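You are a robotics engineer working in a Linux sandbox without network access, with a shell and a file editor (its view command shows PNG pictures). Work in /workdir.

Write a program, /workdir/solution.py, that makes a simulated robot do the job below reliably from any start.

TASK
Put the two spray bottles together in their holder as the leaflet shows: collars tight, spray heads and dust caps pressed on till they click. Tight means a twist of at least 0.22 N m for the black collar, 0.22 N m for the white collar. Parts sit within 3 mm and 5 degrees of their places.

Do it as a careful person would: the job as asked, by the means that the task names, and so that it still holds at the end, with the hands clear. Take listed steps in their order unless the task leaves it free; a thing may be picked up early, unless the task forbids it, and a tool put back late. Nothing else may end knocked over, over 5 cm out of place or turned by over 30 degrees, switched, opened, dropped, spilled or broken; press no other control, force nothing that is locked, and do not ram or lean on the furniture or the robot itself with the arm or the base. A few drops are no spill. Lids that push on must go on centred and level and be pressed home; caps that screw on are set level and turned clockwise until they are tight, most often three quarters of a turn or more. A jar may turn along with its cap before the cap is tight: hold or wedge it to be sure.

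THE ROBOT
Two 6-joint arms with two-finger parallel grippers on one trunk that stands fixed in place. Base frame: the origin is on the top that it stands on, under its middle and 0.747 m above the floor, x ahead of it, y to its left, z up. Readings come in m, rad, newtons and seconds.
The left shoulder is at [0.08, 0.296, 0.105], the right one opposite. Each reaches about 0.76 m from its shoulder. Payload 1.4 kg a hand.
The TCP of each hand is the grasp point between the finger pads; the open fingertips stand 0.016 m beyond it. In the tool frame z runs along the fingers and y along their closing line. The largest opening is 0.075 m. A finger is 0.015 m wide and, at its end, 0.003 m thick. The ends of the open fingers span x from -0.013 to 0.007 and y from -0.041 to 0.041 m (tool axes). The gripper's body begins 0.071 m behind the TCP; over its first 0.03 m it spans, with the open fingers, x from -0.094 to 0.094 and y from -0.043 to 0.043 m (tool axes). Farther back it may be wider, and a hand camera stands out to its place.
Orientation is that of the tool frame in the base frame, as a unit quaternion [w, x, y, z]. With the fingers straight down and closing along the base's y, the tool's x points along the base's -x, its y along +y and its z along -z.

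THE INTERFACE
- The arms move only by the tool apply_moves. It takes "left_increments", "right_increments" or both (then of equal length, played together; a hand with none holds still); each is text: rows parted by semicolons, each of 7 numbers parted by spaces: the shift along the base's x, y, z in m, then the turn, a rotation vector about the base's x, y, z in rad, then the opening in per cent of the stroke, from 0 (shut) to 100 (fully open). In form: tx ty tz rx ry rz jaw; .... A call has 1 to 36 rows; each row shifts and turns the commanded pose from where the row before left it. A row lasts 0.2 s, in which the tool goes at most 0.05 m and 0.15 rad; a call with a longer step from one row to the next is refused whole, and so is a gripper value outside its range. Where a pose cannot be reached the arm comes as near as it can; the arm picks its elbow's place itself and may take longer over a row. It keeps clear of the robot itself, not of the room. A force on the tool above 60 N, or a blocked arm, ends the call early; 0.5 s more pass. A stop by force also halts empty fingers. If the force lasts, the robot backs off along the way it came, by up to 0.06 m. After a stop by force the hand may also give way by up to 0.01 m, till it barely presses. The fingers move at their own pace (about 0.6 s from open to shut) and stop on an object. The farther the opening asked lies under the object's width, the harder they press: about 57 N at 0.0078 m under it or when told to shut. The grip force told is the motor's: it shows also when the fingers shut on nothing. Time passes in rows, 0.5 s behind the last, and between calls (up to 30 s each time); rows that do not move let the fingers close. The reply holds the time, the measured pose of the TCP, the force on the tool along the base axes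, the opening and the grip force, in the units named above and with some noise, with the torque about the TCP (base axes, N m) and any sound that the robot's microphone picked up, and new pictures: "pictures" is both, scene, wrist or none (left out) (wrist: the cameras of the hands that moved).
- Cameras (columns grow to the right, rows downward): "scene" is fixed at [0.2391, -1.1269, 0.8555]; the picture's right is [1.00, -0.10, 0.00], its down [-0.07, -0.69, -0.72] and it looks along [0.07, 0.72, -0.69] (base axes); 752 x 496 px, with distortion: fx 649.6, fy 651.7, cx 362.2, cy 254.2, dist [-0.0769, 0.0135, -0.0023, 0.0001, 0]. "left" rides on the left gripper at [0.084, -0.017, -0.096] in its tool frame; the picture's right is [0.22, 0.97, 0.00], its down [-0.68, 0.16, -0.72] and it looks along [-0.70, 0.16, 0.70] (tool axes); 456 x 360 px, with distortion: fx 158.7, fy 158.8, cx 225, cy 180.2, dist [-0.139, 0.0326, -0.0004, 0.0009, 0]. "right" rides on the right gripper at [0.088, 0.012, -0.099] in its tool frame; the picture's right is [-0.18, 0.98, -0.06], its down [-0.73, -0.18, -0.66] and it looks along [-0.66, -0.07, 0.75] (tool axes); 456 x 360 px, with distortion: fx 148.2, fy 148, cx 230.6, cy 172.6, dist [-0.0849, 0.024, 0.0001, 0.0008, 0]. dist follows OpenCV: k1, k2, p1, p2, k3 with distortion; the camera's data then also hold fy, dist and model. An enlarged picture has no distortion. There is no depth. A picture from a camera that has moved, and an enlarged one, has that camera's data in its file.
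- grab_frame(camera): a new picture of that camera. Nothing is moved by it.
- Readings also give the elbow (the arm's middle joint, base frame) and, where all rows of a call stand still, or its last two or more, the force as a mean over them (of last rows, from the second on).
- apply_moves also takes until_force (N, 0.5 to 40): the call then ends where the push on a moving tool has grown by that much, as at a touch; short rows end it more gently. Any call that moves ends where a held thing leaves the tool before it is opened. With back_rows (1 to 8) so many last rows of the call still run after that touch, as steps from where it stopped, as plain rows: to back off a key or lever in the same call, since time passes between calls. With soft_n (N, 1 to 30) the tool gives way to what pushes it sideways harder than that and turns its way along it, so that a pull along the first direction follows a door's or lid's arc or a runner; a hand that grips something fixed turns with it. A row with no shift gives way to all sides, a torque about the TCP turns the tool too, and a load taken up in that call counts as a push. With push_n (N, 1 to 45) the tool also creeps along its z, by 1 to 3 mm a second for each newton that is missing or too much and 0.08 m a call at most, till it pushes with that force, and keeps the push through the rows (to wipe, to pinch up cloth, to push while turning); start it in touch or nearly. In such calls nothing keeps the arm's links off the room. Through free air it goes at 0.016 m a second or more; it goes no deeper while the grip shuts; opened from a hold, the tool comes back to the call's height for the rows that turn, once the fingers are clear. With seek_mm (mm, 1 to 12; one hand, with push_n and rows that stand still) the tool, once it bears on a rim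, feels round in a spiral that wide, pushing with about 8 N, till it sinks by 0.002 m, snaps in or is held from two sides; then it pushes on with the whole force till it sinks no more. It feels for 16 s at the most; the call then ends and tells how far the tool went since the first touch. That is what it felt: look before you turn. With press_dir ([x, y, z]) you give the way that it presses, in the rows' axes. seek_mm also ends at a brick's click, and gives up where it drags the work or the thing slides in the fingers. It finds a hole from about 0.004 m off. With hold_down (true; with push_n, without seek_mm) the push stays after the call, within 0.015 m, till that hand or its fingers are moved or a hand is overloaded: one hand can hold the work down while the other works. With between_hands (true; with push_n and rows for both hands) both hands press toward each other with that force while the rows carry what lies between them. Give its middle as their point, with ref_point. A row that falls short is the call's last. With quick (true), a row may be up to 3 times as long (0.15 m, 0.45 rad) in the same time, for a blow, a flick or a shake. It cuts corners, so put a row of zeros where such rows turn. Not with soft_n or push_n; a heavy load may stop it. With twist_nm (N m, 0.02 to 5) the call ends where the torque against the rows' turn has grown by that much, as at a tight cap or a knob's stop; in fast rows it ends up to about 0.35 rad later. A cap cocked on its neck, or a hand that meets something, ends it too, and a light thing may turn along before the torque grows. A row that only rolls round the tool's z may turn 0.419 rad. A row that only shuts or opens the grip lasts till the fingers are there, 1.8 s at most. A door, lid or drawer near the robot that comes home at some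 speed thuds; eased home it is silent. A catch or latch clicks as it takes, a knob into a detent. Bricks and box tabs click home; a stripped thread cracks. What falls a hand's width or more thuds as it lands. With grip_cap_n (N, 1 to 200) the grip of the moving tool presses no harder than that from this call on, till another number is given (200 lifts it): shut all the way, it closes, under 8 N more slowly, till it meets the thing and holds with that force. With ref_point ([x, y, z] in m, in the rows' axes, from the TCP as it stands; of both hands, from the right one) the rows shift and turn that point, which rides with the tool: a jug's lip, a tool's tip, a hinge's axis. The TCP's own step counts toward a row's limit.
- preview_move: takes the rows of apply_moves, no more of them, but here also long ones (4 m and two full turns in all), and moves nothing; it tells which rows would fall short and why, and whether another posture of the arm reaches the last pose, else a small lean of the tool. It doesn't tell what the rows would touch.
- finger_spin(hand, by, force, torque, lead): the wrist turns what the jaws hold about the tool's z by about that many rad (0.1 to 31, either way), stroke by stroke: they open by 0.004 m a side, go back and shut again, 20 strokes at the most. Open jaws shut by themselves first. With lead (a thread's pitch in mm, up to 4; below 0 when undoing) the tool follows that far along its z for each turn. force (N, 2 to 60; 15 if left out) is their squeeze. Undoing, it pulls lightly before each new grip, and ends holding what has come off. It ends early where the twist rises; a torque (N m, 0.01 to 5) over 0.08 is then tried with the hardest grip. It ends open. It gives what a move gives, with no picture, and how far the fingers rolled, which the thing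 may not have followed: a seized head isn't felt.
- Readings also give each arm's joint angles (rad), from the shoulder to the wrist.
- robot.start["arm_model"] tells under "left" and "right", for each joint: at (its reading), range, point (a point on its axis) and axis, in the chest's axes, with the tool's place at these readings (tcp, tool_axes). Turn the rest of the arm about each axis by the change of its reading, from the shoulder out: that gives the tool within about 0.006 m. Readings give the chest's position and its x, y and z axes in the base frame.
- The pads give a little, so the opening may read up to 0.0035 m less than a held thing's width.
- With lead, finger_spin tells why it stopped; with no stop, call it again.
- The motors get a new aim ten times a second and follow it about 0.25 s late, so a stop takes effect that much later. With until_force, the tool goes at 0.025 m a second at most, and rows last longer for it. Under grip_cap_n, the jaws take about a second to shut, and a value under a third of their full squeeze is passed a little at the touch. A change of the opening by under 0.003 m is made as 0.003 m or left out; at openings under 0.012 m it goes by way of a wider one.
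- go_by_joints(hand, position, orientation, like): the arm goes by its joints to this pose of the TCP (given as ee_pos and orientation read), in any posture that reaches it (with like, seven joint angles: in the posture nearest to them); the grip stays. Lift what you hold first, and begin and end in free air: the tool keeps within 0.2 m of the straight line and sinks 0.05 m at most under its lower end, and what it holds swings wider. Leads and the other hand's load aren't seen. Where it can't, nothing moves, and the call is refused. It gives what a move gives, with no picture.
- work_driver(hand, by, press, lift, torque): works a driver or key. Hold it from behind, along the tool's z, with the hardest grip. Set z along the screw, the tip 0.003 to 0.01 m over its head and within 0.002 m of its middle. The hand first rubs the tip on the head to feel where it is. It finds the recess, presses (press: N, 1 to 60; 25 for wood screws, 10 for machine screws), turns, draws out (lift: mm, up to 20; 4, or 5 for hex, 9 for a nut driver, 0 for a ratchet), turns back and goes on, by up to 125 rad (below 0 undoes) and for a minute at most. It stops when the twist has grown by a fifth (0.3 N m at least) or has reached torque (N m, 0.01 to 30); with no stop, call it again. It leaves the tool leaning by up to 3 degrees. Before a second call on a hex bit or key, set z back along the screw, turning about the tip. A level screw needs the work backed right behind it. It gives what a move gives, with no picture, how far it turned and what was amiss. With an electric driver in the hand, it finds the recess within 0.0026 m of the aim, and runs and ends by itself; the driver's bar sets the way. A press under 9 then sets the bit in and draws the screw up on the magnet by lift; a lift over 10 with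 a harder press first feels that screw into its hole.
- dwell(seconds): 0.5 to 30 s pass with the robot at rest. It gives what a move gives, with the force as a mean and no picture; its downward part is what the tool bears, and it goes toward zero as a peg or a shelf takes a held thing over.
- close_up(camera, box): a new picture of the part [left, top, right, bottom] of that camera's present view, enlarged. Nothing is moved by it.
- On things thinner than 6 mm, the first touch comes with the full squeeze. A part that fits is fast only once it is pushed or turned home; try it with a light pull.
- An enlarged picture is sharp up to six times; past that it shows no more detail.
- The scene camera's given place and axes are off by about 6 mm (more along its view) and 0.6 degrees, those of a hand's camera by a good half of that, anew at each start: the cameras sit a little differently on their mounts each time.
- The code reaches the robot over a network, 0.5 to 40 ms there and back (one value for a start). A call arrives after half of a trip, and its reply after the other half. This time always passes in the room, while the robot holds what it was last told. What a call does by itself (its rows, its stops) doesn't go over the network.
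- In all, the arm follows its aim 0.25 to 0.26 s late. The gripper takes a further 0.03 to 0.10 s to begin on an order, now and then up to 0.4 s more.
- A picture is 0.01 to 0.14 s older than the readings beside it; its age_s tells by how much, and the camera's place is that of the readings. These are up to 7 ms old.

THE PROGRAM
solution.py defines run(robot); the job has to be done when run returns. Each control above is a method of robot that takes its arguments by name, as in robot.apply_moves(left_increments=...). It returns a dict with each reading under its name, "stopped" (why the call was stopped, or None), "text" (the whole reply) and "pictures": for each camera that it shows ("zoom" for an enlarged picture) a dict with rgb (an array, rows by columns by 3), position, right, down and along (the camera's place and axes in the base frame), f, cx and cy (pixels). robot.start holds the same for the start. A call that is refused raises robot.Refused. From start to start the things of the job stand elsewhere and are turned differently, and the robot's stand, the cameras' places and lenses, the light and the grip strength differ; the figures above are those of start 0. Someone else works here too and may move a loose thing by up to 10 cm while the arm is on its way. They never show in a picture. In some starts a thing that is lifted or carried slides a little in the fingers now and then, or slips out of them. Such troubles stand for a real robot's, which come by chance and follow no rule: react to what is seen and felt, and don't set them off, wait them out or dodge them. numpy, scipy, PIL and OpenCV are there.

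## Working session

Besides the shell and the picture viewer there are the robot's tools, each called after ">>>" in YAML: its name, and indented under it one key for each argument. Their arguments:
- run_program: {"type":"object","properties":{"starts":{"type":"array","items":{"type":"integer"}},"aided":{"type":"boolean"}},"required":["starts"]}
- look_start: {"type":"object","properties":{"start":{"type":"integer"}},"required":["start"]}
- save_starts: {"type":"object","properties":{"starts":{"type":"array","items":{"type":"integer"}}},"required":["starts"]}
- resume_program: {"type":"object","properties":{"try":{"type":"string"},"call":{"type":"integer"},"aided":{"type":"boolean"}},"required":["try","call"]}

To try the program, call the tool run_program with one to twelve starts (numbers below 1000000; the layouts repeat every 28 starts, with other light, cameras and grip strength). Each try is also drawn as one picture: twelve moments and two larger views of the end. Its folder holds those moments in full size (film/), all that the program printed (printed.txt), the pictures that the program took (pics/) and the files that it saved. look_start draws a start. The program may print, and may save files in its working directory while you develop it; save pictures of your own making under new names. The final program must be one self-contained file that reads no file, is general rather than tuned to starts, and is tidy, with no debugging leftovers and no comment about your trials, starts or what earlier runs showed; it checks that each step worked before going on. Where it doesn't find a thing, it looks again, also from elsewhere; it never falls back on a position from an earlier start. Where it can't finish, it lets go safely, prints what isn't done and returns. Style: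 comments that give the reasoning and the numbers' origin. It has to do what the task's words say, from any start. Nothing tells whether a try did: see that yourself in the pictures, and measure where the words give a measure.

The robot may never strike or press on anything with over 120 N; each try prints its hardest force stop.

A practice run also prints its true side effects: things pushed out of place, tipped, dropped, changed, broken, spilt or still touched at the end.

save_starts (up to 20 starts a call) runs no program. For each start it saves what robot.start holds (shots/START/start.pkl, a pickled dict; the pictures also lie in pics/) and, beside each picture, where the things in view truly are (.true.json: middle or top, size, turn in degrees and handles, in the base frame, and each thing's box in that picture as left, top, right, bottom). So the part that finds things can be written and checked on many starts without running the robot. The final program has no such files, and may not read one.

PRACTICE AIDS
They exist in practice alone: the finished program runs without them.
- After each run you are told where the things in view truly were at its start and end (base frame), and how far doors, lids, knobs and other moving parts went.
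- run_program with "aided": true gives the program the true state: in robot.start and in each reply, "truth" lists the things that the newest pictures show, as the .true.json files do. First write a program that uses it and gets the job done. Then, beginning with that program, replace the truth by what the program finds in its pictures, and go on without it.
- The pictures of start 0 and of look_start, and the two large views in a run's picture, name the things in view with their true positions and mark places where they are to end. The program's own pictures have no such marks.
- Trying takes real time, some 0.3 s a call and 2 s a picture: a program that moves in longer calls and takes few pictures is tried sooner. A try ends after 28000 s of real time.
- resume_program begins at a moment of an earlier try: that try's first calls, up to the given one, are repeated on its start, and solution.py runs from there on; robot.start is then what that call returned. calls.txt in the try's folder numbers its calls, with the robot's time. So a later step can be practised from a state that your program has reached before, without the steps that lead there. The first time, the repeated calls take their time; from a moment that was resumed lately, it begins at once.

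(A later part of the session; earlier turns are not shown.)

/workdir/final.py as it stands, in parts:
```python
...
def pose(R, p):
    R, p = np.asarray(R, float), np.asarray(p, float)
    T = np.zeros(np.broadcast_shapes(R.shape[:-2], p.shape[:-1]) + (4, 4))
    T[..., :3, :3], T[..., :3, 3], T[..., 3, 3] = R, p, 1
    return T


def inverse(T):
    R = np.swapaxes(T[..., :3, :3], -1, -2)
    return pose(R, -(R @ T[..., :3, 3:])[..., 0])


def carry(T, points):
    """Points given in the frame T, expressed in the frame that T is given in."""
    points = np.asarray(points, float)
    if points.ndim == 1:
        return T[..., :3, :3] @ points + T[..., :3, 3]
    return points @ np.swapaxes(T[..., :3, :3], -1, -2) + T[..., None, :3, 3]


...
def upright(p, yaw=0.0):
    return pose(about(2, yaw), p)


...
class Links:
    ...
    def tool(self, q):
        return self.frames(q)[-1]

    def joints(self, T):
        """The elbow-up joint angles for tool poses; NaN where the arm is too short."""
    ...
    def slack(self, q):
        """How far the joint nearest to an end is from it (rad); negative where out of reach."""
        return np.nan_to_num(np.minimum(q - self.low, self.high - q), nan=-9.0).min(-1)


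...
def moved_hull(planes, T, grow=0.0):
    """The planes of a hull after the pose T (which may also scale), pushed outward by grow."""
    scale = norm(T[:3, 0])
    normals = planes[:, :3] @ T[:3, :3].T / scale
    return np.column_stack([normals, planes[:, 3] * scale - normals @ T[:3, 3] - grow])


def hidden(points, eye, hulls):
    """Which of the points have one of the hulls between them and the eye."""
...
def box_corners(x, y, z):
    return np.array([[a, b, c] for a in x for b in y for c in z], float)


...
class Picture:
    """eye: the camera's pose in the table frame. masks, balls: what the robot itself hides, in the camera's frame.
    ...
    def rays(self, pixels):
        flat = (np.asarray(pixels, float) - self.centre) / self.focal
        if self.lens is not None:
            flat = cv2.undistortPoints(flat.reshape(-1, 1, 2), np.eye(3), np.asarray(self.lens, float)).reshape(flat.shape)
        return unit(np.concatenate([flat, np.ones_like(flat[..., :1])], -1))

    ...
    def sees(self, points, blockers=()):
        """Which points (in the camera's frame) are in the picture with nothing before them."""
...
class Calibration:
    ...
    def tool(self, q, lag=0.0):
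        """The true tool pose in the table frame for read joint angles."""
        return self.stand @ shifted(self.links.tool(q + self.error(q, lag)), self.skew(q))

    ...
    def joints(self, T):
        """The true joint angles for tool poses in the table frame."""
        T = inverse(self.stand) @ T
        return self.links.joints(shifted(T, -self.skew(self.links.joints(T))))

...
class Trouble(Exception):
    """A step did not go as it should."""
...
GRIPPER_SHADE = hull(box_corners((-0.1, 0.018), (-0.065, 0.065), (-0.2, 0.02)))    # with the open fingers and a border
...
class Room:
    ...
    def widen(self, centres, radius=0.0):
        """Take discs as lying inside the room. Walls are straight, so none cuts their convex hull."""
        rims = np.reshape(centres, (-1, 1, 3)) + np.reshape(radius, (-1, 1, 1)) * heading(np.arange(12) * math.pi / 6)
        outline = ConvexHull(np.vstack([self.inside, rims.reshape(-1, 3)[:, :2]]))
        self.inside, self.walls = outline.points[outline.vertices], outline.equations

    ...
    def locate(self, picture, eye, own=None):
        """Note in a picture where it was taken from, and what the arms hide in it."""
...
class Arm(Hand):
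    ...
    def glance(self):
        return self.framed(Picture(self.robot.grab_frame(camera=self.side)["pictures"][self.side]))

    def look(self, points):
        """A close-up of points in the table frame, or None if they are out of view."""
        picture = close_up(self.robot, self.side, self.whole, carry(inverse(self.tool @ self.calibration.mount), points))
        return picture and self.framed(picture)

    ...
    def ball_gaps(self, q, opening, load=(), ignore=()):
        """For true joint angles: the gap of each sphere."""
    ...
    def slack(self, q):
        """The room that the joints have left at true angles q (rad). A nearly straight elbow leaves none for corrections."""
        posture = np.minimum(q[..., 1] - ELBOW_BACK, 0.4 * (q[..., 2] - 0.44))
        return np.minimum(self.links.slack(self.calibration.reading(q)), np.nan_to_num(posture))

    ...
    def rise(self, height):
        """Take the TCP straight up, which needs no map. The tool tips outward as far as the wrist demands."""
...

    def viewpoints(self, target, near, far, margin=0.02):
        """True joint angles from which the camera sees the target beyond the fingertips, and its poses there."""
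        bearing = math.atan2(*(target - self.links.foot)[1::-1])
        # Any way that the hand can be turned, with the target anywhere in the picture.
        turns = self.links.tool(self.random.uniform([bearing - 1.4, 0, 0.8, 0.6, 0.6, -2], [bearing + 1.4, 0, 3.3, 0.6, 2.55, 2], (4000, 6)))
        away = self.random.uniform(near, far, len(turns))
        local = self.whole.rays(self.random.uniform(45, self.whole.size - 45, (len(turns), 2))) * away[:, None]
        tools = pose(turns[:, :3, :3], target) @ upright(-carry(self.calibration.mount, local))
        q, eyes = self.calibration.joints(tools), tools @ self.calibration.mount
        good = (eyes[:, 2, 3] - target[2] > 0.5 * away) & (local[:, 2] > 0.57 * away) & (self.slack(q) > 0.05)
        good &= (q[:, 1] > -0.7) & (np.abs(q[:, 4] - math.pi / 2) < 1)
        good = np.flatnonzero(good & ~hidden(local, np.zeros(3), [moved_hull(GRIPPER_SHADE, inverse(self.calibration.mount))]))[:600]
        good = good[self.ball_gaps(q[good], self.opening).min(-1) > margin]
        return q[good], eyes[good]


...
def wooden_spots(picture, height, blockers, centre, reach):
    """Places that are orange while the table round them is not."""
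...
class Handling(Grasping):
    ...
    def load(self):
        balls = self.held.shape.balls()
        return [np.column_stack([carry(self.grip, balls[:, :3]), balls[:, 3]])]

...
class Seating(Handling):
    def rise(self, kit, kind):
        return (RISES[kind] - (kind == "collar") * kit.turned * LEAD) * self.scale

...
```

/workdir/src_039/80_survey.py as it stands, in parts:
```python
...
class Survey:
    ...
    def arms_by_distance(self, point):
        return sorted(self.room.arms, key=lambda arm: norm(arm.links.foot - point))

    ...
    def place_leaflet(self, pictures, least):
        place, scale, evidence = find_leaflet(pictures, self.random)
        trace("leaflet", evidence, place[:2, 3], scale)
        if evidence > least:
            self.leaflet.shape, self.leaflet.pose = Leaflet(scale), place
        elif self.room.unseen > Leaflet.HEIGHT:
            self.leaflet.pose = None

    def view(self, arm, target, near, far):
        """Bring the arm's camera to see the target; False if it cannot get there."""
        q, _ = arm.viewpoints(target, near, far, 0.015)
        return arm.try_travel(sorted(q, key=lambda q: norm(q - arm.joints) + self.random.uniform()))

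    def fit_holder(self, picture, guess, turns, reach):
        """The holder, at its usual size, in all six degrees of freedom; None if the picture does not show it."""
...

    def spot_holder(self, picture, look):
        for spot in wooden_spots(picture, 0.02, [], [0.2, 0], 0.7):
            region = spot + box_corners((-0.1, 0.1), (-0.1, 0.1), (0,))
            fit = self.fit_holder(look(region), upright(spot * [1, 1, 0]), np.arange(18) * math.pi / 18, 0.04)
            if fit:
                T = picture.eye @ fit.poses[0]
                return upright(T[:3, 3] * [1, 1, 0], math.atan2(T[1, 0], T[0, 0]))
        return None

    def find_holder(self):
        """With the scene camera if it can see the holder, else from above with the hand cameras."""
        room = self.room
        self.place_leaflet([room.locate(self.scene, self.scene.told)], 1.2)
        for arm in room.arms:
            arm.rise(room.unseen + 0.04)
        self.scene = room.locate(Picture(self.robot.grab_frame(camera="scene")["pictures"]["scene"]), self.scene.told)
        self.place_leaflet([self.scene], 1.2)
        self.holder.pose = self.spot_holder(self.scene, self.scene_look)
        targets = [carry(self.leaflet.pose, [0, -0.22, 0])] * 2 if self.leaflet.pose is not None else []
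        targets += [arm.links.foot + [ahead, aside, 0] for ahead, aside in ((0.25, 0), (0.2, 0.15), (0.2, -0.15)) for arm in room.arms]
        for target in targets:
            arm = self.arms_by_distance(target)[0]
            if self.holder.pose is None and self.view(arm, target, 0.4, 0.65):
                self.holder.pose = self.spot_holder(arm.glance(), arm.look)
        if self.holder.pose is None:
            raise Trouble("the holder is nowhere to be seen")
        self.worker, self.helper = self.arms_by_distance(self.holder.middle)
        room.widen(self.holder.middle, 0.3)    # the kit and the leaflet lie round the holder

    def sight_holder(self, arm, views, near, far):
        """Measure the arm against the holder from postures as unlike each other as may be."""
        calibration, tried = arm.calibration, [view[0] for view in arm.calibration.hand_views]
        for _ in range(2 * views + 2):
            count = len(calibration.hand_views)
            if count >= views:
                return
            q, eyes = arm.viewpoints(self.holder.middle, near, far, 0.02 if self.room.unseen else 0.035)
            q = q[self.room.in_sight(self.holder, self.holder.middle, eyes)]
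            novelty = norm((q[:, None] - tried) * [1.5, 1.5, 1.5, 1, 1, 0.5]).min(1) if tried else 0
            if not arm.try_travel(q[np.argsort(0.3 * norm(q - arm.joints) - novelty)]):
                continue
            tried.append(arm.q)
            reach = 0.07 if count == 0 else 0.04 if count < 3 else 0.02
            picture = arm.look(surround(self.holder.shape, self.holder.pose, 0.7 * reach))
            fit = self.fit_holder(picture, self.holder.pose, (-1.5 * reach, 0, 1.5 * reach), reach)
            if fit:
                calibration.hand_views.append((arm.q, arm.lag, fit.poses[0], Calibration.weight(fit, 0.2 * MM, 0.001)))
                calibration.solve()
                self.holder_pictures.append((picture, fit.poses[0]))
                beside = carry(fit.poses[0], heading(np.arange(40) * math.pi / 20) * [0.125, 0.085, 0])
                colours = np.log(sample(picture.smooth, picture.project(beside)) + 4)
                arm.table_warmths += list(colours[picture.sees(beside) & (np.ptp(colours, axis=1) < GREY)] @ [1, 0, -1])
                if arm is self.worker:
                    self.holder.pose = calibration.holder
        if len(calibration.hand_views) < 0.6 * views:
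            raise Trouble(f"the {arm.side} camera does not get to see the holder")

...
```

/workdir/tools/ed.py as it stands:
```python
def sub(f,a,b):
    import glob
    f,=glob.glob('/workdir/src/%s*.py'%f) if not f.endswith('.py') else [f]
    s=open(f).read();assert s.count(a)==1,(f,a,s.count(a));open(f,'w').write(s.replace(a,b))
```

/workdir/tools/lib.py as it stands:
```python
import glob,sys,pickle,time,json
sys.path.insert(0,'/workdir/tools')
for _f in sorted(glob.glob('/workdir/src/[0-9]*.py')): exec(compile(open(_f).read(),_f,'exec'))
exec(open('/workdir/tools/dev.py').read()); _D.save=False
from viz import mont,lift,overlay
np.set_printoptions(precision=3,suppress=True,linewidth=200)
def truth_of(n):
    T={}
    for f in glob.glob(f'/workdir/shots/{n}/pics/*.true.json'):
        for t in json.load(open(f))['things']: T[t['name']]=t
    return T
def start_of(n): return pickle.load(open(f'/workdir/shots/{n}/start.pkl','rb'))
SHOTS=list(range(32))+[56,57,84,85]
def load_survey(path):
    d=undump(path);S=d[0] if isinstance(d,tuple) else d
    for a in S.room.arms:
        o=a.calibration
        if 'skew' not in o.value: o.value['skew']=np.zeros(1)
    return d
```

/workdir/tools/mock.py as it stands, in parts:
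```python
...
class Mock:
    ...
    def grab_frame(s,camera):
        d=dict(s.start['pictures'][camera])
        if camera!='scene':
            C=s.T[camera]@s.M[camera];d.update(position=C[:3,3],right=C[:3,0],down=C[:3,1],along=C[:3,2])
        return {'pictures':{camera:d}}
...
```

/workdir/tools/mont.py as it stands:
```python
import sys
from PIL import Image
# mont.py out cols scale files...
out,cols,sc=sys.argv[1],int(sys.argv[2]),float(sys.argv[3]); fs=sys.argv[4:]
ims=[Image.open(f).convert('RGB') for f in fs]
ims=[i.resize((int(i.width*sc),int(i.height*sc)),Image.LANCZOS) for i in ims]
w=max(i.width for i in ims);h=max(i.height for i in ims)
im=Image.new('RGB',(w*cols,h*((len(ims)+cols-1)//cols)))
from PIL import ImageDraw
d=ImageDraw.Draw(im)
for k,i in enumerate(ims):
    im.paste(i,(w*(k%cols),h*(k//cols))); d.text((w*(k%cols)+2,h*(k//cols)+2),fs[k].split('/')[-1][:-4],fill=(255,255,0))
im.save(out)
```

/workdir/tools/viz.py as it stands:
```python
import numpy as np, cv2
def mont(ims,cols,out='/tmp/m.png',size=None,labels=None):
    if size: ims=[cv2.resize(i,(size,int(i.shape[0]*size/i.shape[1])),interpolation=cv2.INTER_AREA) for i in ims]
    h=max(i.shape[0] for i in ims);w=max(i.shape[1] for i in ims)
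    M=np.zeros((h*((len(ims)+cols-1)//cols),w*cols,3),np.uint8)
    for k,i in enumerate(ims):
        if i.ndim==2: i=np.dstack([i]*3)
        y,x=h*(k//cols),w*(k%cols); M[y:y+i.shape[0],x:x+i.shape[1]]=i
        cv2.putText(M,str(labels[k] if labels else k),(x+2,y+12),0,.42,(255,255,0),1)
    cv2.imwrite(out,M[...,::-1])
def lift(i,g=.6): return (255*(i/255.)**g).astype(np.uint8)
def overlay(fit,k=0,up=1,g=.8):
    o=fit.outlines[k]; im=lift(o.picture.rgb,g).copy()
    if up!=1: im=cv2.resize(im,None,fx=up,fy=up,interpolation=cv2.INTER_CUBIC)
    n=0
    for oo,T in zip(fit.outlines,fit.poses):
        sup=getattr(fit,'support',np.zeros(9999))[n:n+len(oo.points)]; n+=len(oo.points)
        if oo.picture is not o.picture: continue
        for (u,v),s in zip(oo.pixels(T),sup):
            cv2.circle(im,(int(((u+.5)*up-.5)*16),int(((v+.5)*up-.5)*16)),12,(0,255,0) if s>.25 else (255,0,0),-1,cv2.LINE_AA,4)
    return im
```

```bash
cd /workdir && cut -c1-200 runs/039_start225/printed.txt | head -30; cut -c1-200 runs/039_start234/printed.txt | head; ls runs/039_start225/ runs/039_start234; grep -h -m1 "holder \[" runs/03[4-9]_start*/printed.txt | tr '\n' ' '
```

```text
#0 leaflet 1.010 [0.31 0.24] 0.942
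#3 leaflet 1.180 [0.32 0.25] 0.944
#4 holder [f1 s0.61 sh0.46]
#6 holder [f2 s0.39 sh0.96]
#8 holder [f3 s0.50 sh0.20]
#10 holder [f4 s0.48 sh0.73]
#12 holder [f5 s0.42 sh0.53]
#14 holder [f6 s0.39 sh0.11]
Cannot go on: the left camera does not get to see the holder
Not done: amber bottle, black pump, black collar, black head, grey cap, blue bottle, white pump, white collar, white head, clear cap
real 26 cpu 5 MB 291
                                                                                                                                                                                                        
#0 leaflet 2.121 [ 0.4  -0.17] 0.976
#3 leaflet 2.290 [ 0.4  -0.17] 0.976
#4 holder [f1 s0.24 sh1.00]
#5 holder [f2 s0.30 sh0.82]
#6 holder [f3 s0.26 sh0.87]
#7 holder [f4 s0.00 sh0.00]
Cannot go on: the holder is nowhere to be seen
Not done: amber bottle, black pump, black collar, black head, grey cap, blue bottle, white pump, white collar, white head, clear cap
real 19 cpu 5 MB 291
                                                                                                                                                                                                        
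runs/039_start225/:
calls.txt
f001a_holder.jpg
f002a_holder.jpg
f003a_holder.jpg
f004a_holder.jpg
f005a_holder.jpg
f006a_holder.jpg
film
film.png
pics
printed.txt
solution.py

runs/039_start234:
calls.txt
f001a_holder.jpg
f002a_holder.jpg
f003a_holder.jpg
f004a_holder.jpg
film
film.png
pics
printed.txt
solution.py
#4 holder [f1 s0.14 sh0.99 su0.5] #4 holder [f1 s0.63 sh0.88 su2.9] #4 holder [f1 s0.16 sh0.97 su2.7] #4 holder [f1 s0.82 sh1.00 su1.1] #4 holder [f1 s0.77 sh1.00 su1.4] #4 holder [f1 s0.76 sh1.00 su2.1] #4 holder [f1 s0.20 sh1.00 su0.8] #4 holder [f1 s0.23 sh1.00 su1.1] #4 holder [f1 s0.80 sh0.94 su0.5] #4 holder [f1 s0.83 sh1.00 su0.2] #4 holder [f1 s0.14 sh0.99 su0.5] #4 holder [f1 s0.63 sh0.88 su2.9] #4 holder [f1 s0.82 sh1.00 su1.0] #4 holder [f1 s0.77 sh1.00 su1.4] #4 holder [f1 s0.19 sh1.00 su0.8] #4 holder [f1 s0.80 sh0.94 su0.5] #4 holder [f1 s0.83 sh1.00 su0.2] #4 holder [f1 s0.20 sh1.00 su1.2] #4 holder [f1 s0.86 sh1.00 su0.6] #4 holder [f1 s0.85 sh1.00 su1.0] #4 holder [f1 s0.80 sh1.00 su1.7] #4 holder [f1 s0.82 sh1.00 su1.5] #4 holder [f1 s0.74 sh0.63 su1.0] #4 holder [f1 s0.20 sh1.00 su4.0] #4 holder [f1 s0.82 sh1.00 su1.8] #4 holder [f1 s0.84 sh1.00 su2.4] #4 holder [f1 s0.29 sh0.88 su1.5] #4 holder [f1 s0.81 sh1.00 su2.2] #4 holder [f1 s0.86 sh1.00 su1.8] #4 holder [f1 s0.82 sh1.00 su2.0] #4 holder [f1 s0.84 sh1.00 su1.9] #4 holder [f1 s0.82 sh1.00 su0.1] #4 holder [f1 s0.77 sh1.00 su1.9] #4 holder [f1 s0.61 sh0.46] #4 holder [f1 s0.14 sh0.98] #4 holder [f1 s0.79 sh1.00] #4 holder [f1 s0.24 sh1.00] #4 holder [f1 s0.75 sh1.00] #4 holder [f1 s0.84 sh1.00] #4 holder [f1 s0.88 sh0.86] #4 holder [f1 s0.84 sh1.00] 
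```

```bash
cd /workdir && grep -c "held out" src/88_screwing.py; ls runs/039_start225/pics runs/039_start234/pics; python tools/mont.py /tmp/m.png 2 1 runs/039_start225/pics/*scene.png runs/039_start234/pics/*scene.png
```

```text
1
runs/039_start225/pics:
000_left.json
000_left.png
000_right.json
000_right.png
000_scene.json
000_scene.png
004_scene.json
004_scene.png
005_zoom.json
005_zoom.png
008_zoom.json
008_zoom.png
010_zoom.json
010_zoom.png
013_zoom.json
013_zoom.png
015_zoom.json
015_zoom.png
018_zoom.json
018_zoom.png

runs/039_start234/pics:
000_left.json
000_left.png
000_right.json
000_right.png
000_scene.json
000_scene.png
004_scene.json
004_scene.png
005_zoom.json
005_zoom.png
006_zoom.json
006_zoom.png
007_zoom.json
007_zoom.png
008_zoom.json
008_zoom.png
```

View /tmp/m.png

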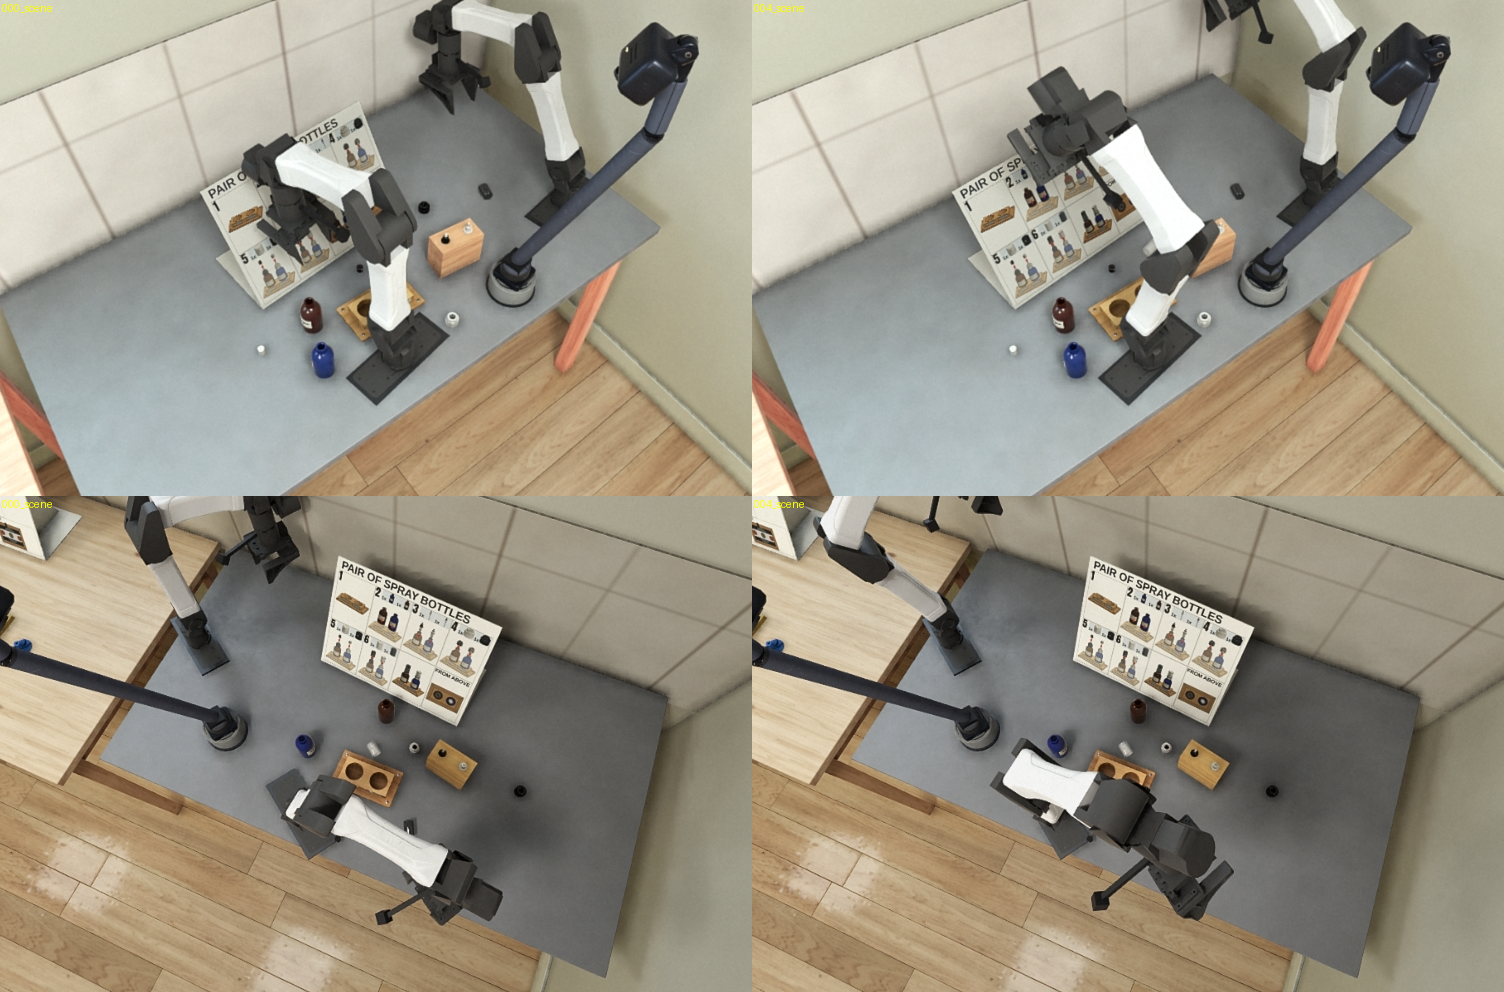

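```bash
cd /workdir && cat > /tmp/e.py <<'E'
exec(open('/workdir/tools/ed.py').read())
s=open('src/80_survey.py').read()
a=s.index('    def spot_holder'); b=s.index('    def sight_holder')
new='''    def spot_holder(self, picture, look):
        """Note where the picture shows the holder. True if enough of it shows to be sure how it is turned."""
        for spot in wooden_spots(picture, 0.02, [], [0.2, 0], 0.7):
            region = spot + box_corners((-0.1, 0.1), (-0.1, 0.1), (0,))
            fit = self.fit_holder(look(region), upright(spot * [1, 1, 0]), np.arange(18) * math.pi / 18, 0.04)
            if fit:
                T = picture.eye @ fit.poses[0]
                self.holder.pose = upright(T[:3, 3] * [1, 1, 0], math.atan2(T[1, 0], T[0, 0]))
                trace("spotted", T[:3, 3], math.atan2(T[1, 0], T[0, 0]) % math.pi, T[2, 2])
                if fit.share > 0.7:
                    return True
        return False

    def likely_work_place(self):
        """Where a glimpse of the holder or the leaflet suggests it, else anywhere before the robot."""
        if self.holder.pose is None and self.leaflet.pose is None:
            return self.random.uniform([0.1, -0.5, 0], [0.35, 0.5, 0])
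        middle = carry(self.leaflet.pose, [0, -0.2, 0]) if self.holder.pose is None else self.holder.middle
        self.room.widen(middle, 0.3)    # the kit and the leaflet lie round it
        return middle

    def find_holder(self):
        """With the scene camera; while an arm hides the holder from that, also from above with a hand camera."""
        room = self.room
        self.place_leaflet([room.locate(self.scene, self.scene.told)], 1.2)
        found = self.spot_holder(self.scene, self.scene_look)
        for arm in room.arms:
            arm.rise(room.unseen + 0.04)
        for _ in range(20):
            self.scene = room.locate(Picture(self.robot.grab_frame(camera="scene")["pictures"]["scene"]), self.scene.told)
            self.place_leaflet([self.scene], 1.2)
            found = found or self.spot_holder(self.scene, self.scene_look)
            target = self.likely_work_place()
            self.worker, self.helper = self.arms_by_distance(target)
            if found:
                return
            found = self.view(self.worker, target, 0.35, 0.65) and self.spot_holder(self.worker.glance(), self.worker.look)
        raise Trouble("the holder is nowhere to be seen")

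'''
open('src/80_survey.py','w').write(s[:a]+new+s[b:])
E
python /tmp/e.py
cat > /tmp/a.py <<'E'
exec(open('/workdir/tools/lib.py').read());exec(open('/workdir/tools/mock.py').read())
H=pickle.load(open('data/holders.pkl','rb'))
trace=lambda *a:None
for n in range(28):
    job=Survey(Mock(n)); room=job.room
    hp=H.get(n); hp=hp[0] if isinstance(hp,tuple) else hp
    def share():
        if hp is None: return -1
        p=room.locate(job.scene,job.scene.told); g=np.array([(x,y,.02) for x in np.linspace(-.075,.075,9) for y in np.linspace(-.035,.035,5)])
        return p.sees(carry(inverse(p.eye)@hp,g)).mean()
    job.place_leaflet([room.locate(job.scene, job.scene.told)], 1.2)
    s0=share()
    for arm in room.arms: arm.rise(room.unseen + 0.04)
    s1=share()
    c=lambda t: len(job.arms_by_distance(t)[0].viewpoints(t,.35,.65,.015)[0])
    L=job.leaflet.pose; job.leaflet.pose=None
    o=[c(job.likely_work_place()) for _ in range(6)]
    job.leaflet.pose=L
    if L is not None: o+=['leaf',c(job.likely_work_place())]
    print(n,'%.2f %.2f'%(s0,s1),*o)
E
python /tmp/a.py
```

```text
0 0.71 1.00 0 1 0 0 0 0 leaf 4
1 1.00 1.00 2 0 2 0 0 0 leaf 0
2 1.00 1.00 2 2 0 0 0 0 leaf 0
3 1.00 1.00 0 0 1 0 0 0 leaf 0
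4 1.00 1.00 0 0 1 0 0 0 leaf 1
5 -1.00 -1.00 2 0 3 0 0 0 leaf 6
6 1.00 1.00 1 0 0 0 1 0 leaf 2
7 1.00 1.00 1 0 2 0 0 0 leaf 1
8 1.00 1.00 0 3 0 0 0 0 leaf 4
9 1.00 1.00 0 0 1 0 0 0 leaf 3
10 1.00 1.00 2 1 4 0 0 0 leaf 7
11 1.00 1.00 0 2 0 0 0 0 leaf 2
12 1.00 1.00 0 3 0 0 0 0 leaf 1
13 1.00 1.00 0 0 0 0 2 0 leaf 2
14 0.98 1.00 0 1 0 0 0 0 leaf 2
15 -1.00 -1.00 0 0 0 0 0 0 leaf 3
16 -1.00 -1.00 0 2 0 0 0 0 leaf 3
17 1.00 1.00 0 0 1 0 0 0 leaf 5
18 1.00 1.00 0 1 1 0 0 0 leaf 5
19 1.00 0.89 1 0 2 0 0 0 leaf 2
20 1.00 1.00 0 1 0 0 0 0 leaf 5
21 1.00 1.00 0 1 0 0 0 0 leaf 1
22 1.00 1.00 0 1 1 0 0 0 leaf 4
23 1.00 1.00 0 0 0 0 0 0 leaf 4
24 1.00 1.00 3 3 0 1 0 0 leaf 1
25 1.00 1.00 1 1 0 0 0 0 leaf 2
26 1.00 1.00 0 3 1 0 1 0 leaf 3
27 1.00 1.00 2 2 0 0 0 0 leaf 0
```

```bash
cd /workdir && cat > /tmp/a.py <<'E'
exec(open('/workdir/tools/lib.py').read());exec(open('/workdir/tools/mock.py').read())
H=pickle.load(open('data/holders.pkl','rb'))
trace=lambda *a:None
def vp(self,target,near,far,margin,N=40000):
        bearing = math.atan2(*(target - self.links.foot)[1::-1])
        turns = self.links.tool(self.random.uniform([bearing - 1.4, 0, 0.8, 0.6, 0.6, -2], [bearing + 1.4, 0, 3.3, 0.6, 2.55, 2], (N, 6)))
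        away = self.random.uniform(near, far, len(turns))
        local = self.whole.rays(self.random.uniform(45, self.whole.size - 45, (len(turns), 2))) * away[:, None]
        tools = pose(turns[:, :3, :3], target) @ upright(-carry(self.calibration.mount, local))
        q, eyes = self.calibration.joints(tools), tools @ self.calibration.mount
        o=[]
        good = (eyes[:, 2, 3] - target[2] > 0.5 * away);o.append(good.sum())
        good&= (local[:, 2] > 0.57 * away) ;o.append(good.sum())
        good&= (self.slack(q) > 0.05);o.append(good.sum())
        good &= (q[:, 1] > -0.7) & (np.abs(q[:, 4] - math.pi / 2) < 1);o.append(good.sum())
        good = np.flatnonzero(good & ~hidden(local, np.zeros(3), [moved_hull(GRIPPER_SHADE, inverse(self.calibration.mount))]));o.append(len(good))
        good=good[tools[good,2,3]>self.room.unseen+margin];o.append(len(good))
        good = good[self.ball_gaps(q[good], self.opening).min(-1) > margin];o.append(len(good))
        return [int(v) for v in o]
for n in (0,1,2,3,8,10,24,27):
    job=Survey(Mock(n)); room=job.room
    hp=H.get(n); hp=hp[0] if isinstance(hp,tuple) else hp
    job.place_leaflet([room.locate(job.scene, job.scene.told)], 1.2)
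    for arm in room.arms: arm.rise(room.unseen + 0.04)
    job.holder.pose=hp; t=job.likely_work_place(); arm=job.arms_by_distance(t)[0]
    t0=time.time();print(n,t,job.scene.eye[:3,3],vp(arm,t,.35,.6,.02),time.time()-t0)
E
python /tmp/a.py
```

```text
0 [ 0.329 -0.358  0.012] [ 0.239 -1.127  0.856] [14670, 14195, 1233, 975, 611, 161, 12] 0.4695751667022705
1 [0.172 0.22  0.012] [-0.164 -0.356  0.918] [15508, 14181, 668, 586, 310, 37, 10] 0.39477038383483887
2 [ 0.238 -0.24   0.012] [-0.091 -0.02   0.626] [16066, 15694, 791, 674, 397, 72, 17] 0.4791245460510254
3 [0.267 0.264 0.012] [0.231 0.507 1.066] [16708, 16708, 773, 649, 352, 65, 9] 0.46083664894104004
8 [ 0.364 -0.367  0.012] [ 0.598 -0.985  0.667] [15024, 14277, 1393, 1101, 685, 197, 39] 0.4638698101043701
10 [ 0.206 -0.3    0.012] [-1.178  0.343  1.011] [14449, 13348, 808, 677, 417, 70, 27] 0.4156336784362793
24 [ 0.119 -0.21   0.012] [-0.06  -0.077  1.144] [16175, 16066, 587, 534, 326, 37, 11] 0.41455650329589844
27 [ 0.318 -0.338  0.012] [ 0.647 -0.794  0.852] [15201, 13898, 1068, 852, 507, 127, 16] 0.45258021354675293
```

```bash
cd /workdir && cat > /tmp/e.py <<'E'
exec(open('/workdir/tools/ed.py').read())
sub('70','''    def viewpoints(self, target, near, far, margin=0.02):
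        """True joint angles from which the camera sees the target beyond the fingertips, and its poses there."""
        bearing =''','''    def viewpoints(self, target, near, far, margin=0.02):
        """True joint angles from which the camera sees the target beyond the fingertips, and its poses there."""
        draws = []
        while len(draws) < 20 and sum(len(q) for q, _ in draws) < 15:
            draws.append(self.draw_viewpoints(target, near, far, margin))
        return [np.concatenate(column) for column in zip(*draws)]

    def draw_viewpoints(self, target, near, far, margin):
        bearing =''')
E
python /tmp/e.py; cat src/82_search.py
```

```text
# ---------------------------------------------------------------------------------------------
# The search for the loose parts.
# ---------------------------------------------------------------------------------------------

# What goes together, and in which order, by the leaflet.
KITS = [("amber bottle", "black pump", "black collar", "black head", "grey cap"),
        ("blue bottle", "white pump", "white collar", "white head", "clear cap")]
SOCKET = np.array([32.7, 0, 8]) * MM    # its floor, from the holder's middle on the table
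RACK_HOLE = 29 * MM                     # from the rack's middle
USUAL_FACES = {"bottle": ["up"], "pump": [], "collar": ["up"], "head": ["up"], "cap": ["side"]}
ALL_FACES = {"bottle": ["up", "side"], "pump": ["side"], "collar": ["up", "down", "side", "step"],
             "head": ["up", "down", "side"], "cap": ["side", "up", "down"]}
LEAST_SCORE = {"bottle": 0.38, "pump": 0.4, "collar": 0.43, "head": 0.5, "cap": 0.4, "rack": 0.55}


def is_small(part):
    return part.kind in ("collar", "head", "cap")


class Kit(dict):
    """The five parts of one spray bottle, by kind."""

    socket = None    # where the bottle's bottom belongs
    turned = 0.0     # how far the collar has been screwed on (rad)

    def lies_under(self, place):
        return place is not None and norm((place[:3, 3] - self.socket)[:2]) < 0.015


class Search(Survey):
    def take_stock(self):
        self.kits = [Kit({name.split()[1]: self.add(name) for name in names}) for names in KITS]
        self.rack, self.mistakes, self.on_table = self.add("rack"), [], []
        self.missing = [self.rack] + [part for kit in self.kits for part in kit.values()]
        # The blue label is on the right as one faces the leaflet; that decides if no picture shows the labels.
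        end = blue_end(self.holder_pictures) or np.sign(carry(inverse(self.holder.pose), self.leaflet.middle)[1])
        for kit, side in zip(self.kits, (-end, end)):
            kit.socket = carry(self.holder.pose, SOCKET * [side, 1, 1] * self.scale)
        for thing in self.missing:
            thing.last_seen = self.holder.middle
        with suppress(Trouble):    # what is not found now is sought again when its turn comes
            self.search(list(self.missing), self.holder.middle, 0.25, USUAL_FACES)

    def found(self, thing, place):
        for kit in self.kits:
            for part in kit.values():
                if part.pose is not None and part.shape.distance(carry(inverse(part.pose) @ place, thing.shape.middle)) < 0.002:
                    self.lose(part)    # two things cannot be in one place; the later sighting counts
        thing.pose = place
        self.missing.remove(thing)
        self.room.widen(thing.middle, 0.06)
        self.on_table.append(thing.middle)
        trace("found", thing.name, thing.middle * 1e3, place[:3, 2], tru(thing.name))

    def lose(self, thing):
        """Strike a thing off the map, with the pumps in it if it is the rack."""
        lost = [part for part in self.room.placed() if part is thing or thing is self.rack and self.in_rack(part)]
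        for part in lost:
            part.last_seen, part.pose = part.middle, None
        self.missing += lost

    def kit_of(self, part):
        return next(kit for kit in self.kits if part in kit.values())

    def in_rack(self, part):
        return part.kind == "pump" and self.rack.pose is not None and norm(part.middle - self.rack.middle) < 0.045

    def coloured_like(self, picture, kind, place, blockers):
        """Which of the two parts of that kind has the colour seen at that place on the table; None if neither."""
        number = kit_number(kind, tone(picture, self.shapes["turret" if kind == "pump" else kind], place, blockers))
        return None if number is None else self.kits[number][kind]

    def readings(self, picture, spot, size, parts, faces, blockers):
        """As which of the parts, or their fellows in the other kit, a spot can be read: (merit, part, fit) for each way."""
        for shape, kind in {part.shape: part.kind for part in parts}.items():
            for face in faces.get(kind, ()):
                reach = 0.012 + 0.3 * size + 0.2 * (shape.top - shape.bottom)
                fit = fit_resting(picture, shape, resting_poses(shape, spot, face), blockers, reach, 0.003, 2)
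                if fit and fit.score > LEAST_SCORE[kind] and fit.share > 0.75 and abs(fit.x[2]) < 0.008:
                    part = self.coloured_like(picture, kind, fit.pose, blockers)
                    if part and sum(p is part and norm(at - fit.pose[:3, 3]) < 0.015 for p, at in self.mistakes) < 2:
                        # A small outline may suit a piece of a larger thing, so length counts as well.
                        yield (fit.score - 0.25) * (len(fit.support) * shape.spacing) ** 0.4, part, fit

    def identify(self, picture, spot, size, faces, doubted):
        """If the close-up of a spot shows one of the missing parts, and suits no other part better, note it."""
        blockers = self.room.blockers(picture, doubted)
        trace_blob(self, picture, spot, size, blockers)
        found = list(self.readings(picture, spot, size, self.missing, faces, blockers))
        if any(part in self.missing for _, part, _ in found):
            kinds = {part.kind for part in self.missing}
            found += self.readings(picture, spot, size, [part for part in self.kits[0].values() if part.kind not in kinds], faces, blockers)
            _, part, fit = max(found, key=lambda reading: reading[0])
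            trace("is " + part.name, fit)
            if part in self.missing:
                self.found(part, fit.pose)

    def spot_rack(self, arm, picture):
        shape = self.rack.shape
        for spot in wooden_spots(picture, 0.05, self.room.blockers(picture, grow=0.004), self.holder.middle, 0.55):
            close = arm.look(around(spot, 0.065))
            blockers = self.room.blockers(picture)
            fit = close and fit_resting(close, shape, upright(spot * [1, 1, 0], np.arange(18) * math.pi / 18), blockers, 0.05, 0.003)
            if fit and fit.score > LEAST_SCORE["rack"] and fit.share > 0.55:
                ratio = tone(close, shape, fit.pose, blockers)
                if ratio is not None and ratio[0] - ratio[2] > 0.25:
                    return self.found(self.rack, fit.pose)

    def spot_pumps(self, arm):
        shape = self.shapes["pump"]
        for end in (-1, 1):
            hole = carry(self.rack.pose, [end * RACK_HOLE * self.scale, 0, self.rack.shape.top])
            if all(norm(thing.pose[:3, 3] - hole) > 0.02 for thing in self.room.placed()):
                close = arm.look(around(hole, 0.03))
                fit = close and fit_resting(close, shape, [upright(hole)], self.room.blockers(close), 0.006)
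                trace("pump", fit)
                if fit and fit.score > LEAST_SCORE["pump"] and len(fit.support) > 100:
                    ratio = tone(close, self.shapes["turret"], fit.pose, [], on_table=False)
                    pump = ratio is not None and self.kits[int(ratio.mean() > -0.8)]["pump"]
                    if pump in self.missing:
                        self.found(pump, fit.pose)

    def examine(self, arm, faces, centre, doubted):
        """Look for the missing things from where the arm's camera is, also at the places of the doubted ones."""
        picture = arm.glance()
        if self.rack in self.missing:
            self.spot_rack(arm, picture)
        if self.rack.pose is not None and any(part.kind == "pump" for part in self.missing):
            self.spot_pumps(arm)
        spots = blobs(picture, self.room.blockers(picture, doubted, 0.002), self.holder.middle, 0.65)
        trace_spots(picture, spots, self.room.blockers(picture, grow=0.002))
        for spot, size in sorted(spots, key=lambda blob: norm(blob[0] - centre) - 5 * blob[1]):
            covered = not picture.sees(carry(inverse(picture.eye), [spot]), self.room.blockers(picture, doubted))[0]
            if not covered and any(faces.get(part.kind) for part in self.missing):
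                self.identify(arm.look(around(spot, 0.025 + 0.35 * size)), spot, size, faces, doubted)
        return picture

    def search(self, wanted, centre, spread, faces):
        """Look over the table, from the centre outward and again from elsewhere, until the wanted things are found."""
        arm, room = self.worker, self.room
        span = np.arange(-0.75, 0.76, 0.025)
        cells = np.array([[x, y, 0.01] for x in span for y in span if math.hypot(x, y) < 0.75]) + arm.links.foot
        cells = cells[(carry(inverse(self.leaflet.pose), cells)[:, 1] < 0.2) & (cells[:, 0] > -0.12)]    # the table's extent at most
        cells = cells[room.gaps(cells, room.arms) > 0.005]
        chance = 1 / (1 + (norm(cells - centre) / spread) ** 4)

        def in_sight(picture, eye):
            picture.eye, local = eye, carry(inverse(eye), cells)
            return picture.sees(local, room.blockers(picture, grow=0.004)) & (norm(local) < min(0.5, 1.6 * eye[2, 3]))

        arm.whole.masks, room.unseen = arm.masks(), TALLEST_PART
        for number in range(18):
            if not any(thing in self.missing for thing in wanted):
                break
            targets = self.random.choice(cells, 6, p=chance / chance.sum())
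            q, eyes = (np.concatenate(c) for c in zip(*[[v[:12] for v in arm.viewpoints(t, 0.24, 0.42)] for t in targets]))
            arm.try_travel(q[np.argsort([-in_sight(arm.whole, eye).astype(float) @ chance for eye in eyes])])
            # What does not turn up may lie on another face, or have been taken for another part.
            doubted = [part for part in room.placed() if number >= 4 and is_small(part) and part.middle[2] < 0.03]
            picture = self.examine(arm, faces if number < 6 else ALL_FACES, centre, doubted)
            colours = np.log(sample(picture.smooth, picture.project(carry(inverse(picture.eye), cells))) + 8)
            chance *= np.where(in_sight(picture, picture.eye), np.where(like_table(picture, colours), 0.35, 0.1), 1)
            trace("scan", number, [thing.name for thing in self.missing])
        room.unseen = 0.0
        lost = [thing.name for thing in wanted if thing in self.missing]
        if lost:
            raise Trouble("not found: " + ", ".join(lost))
```

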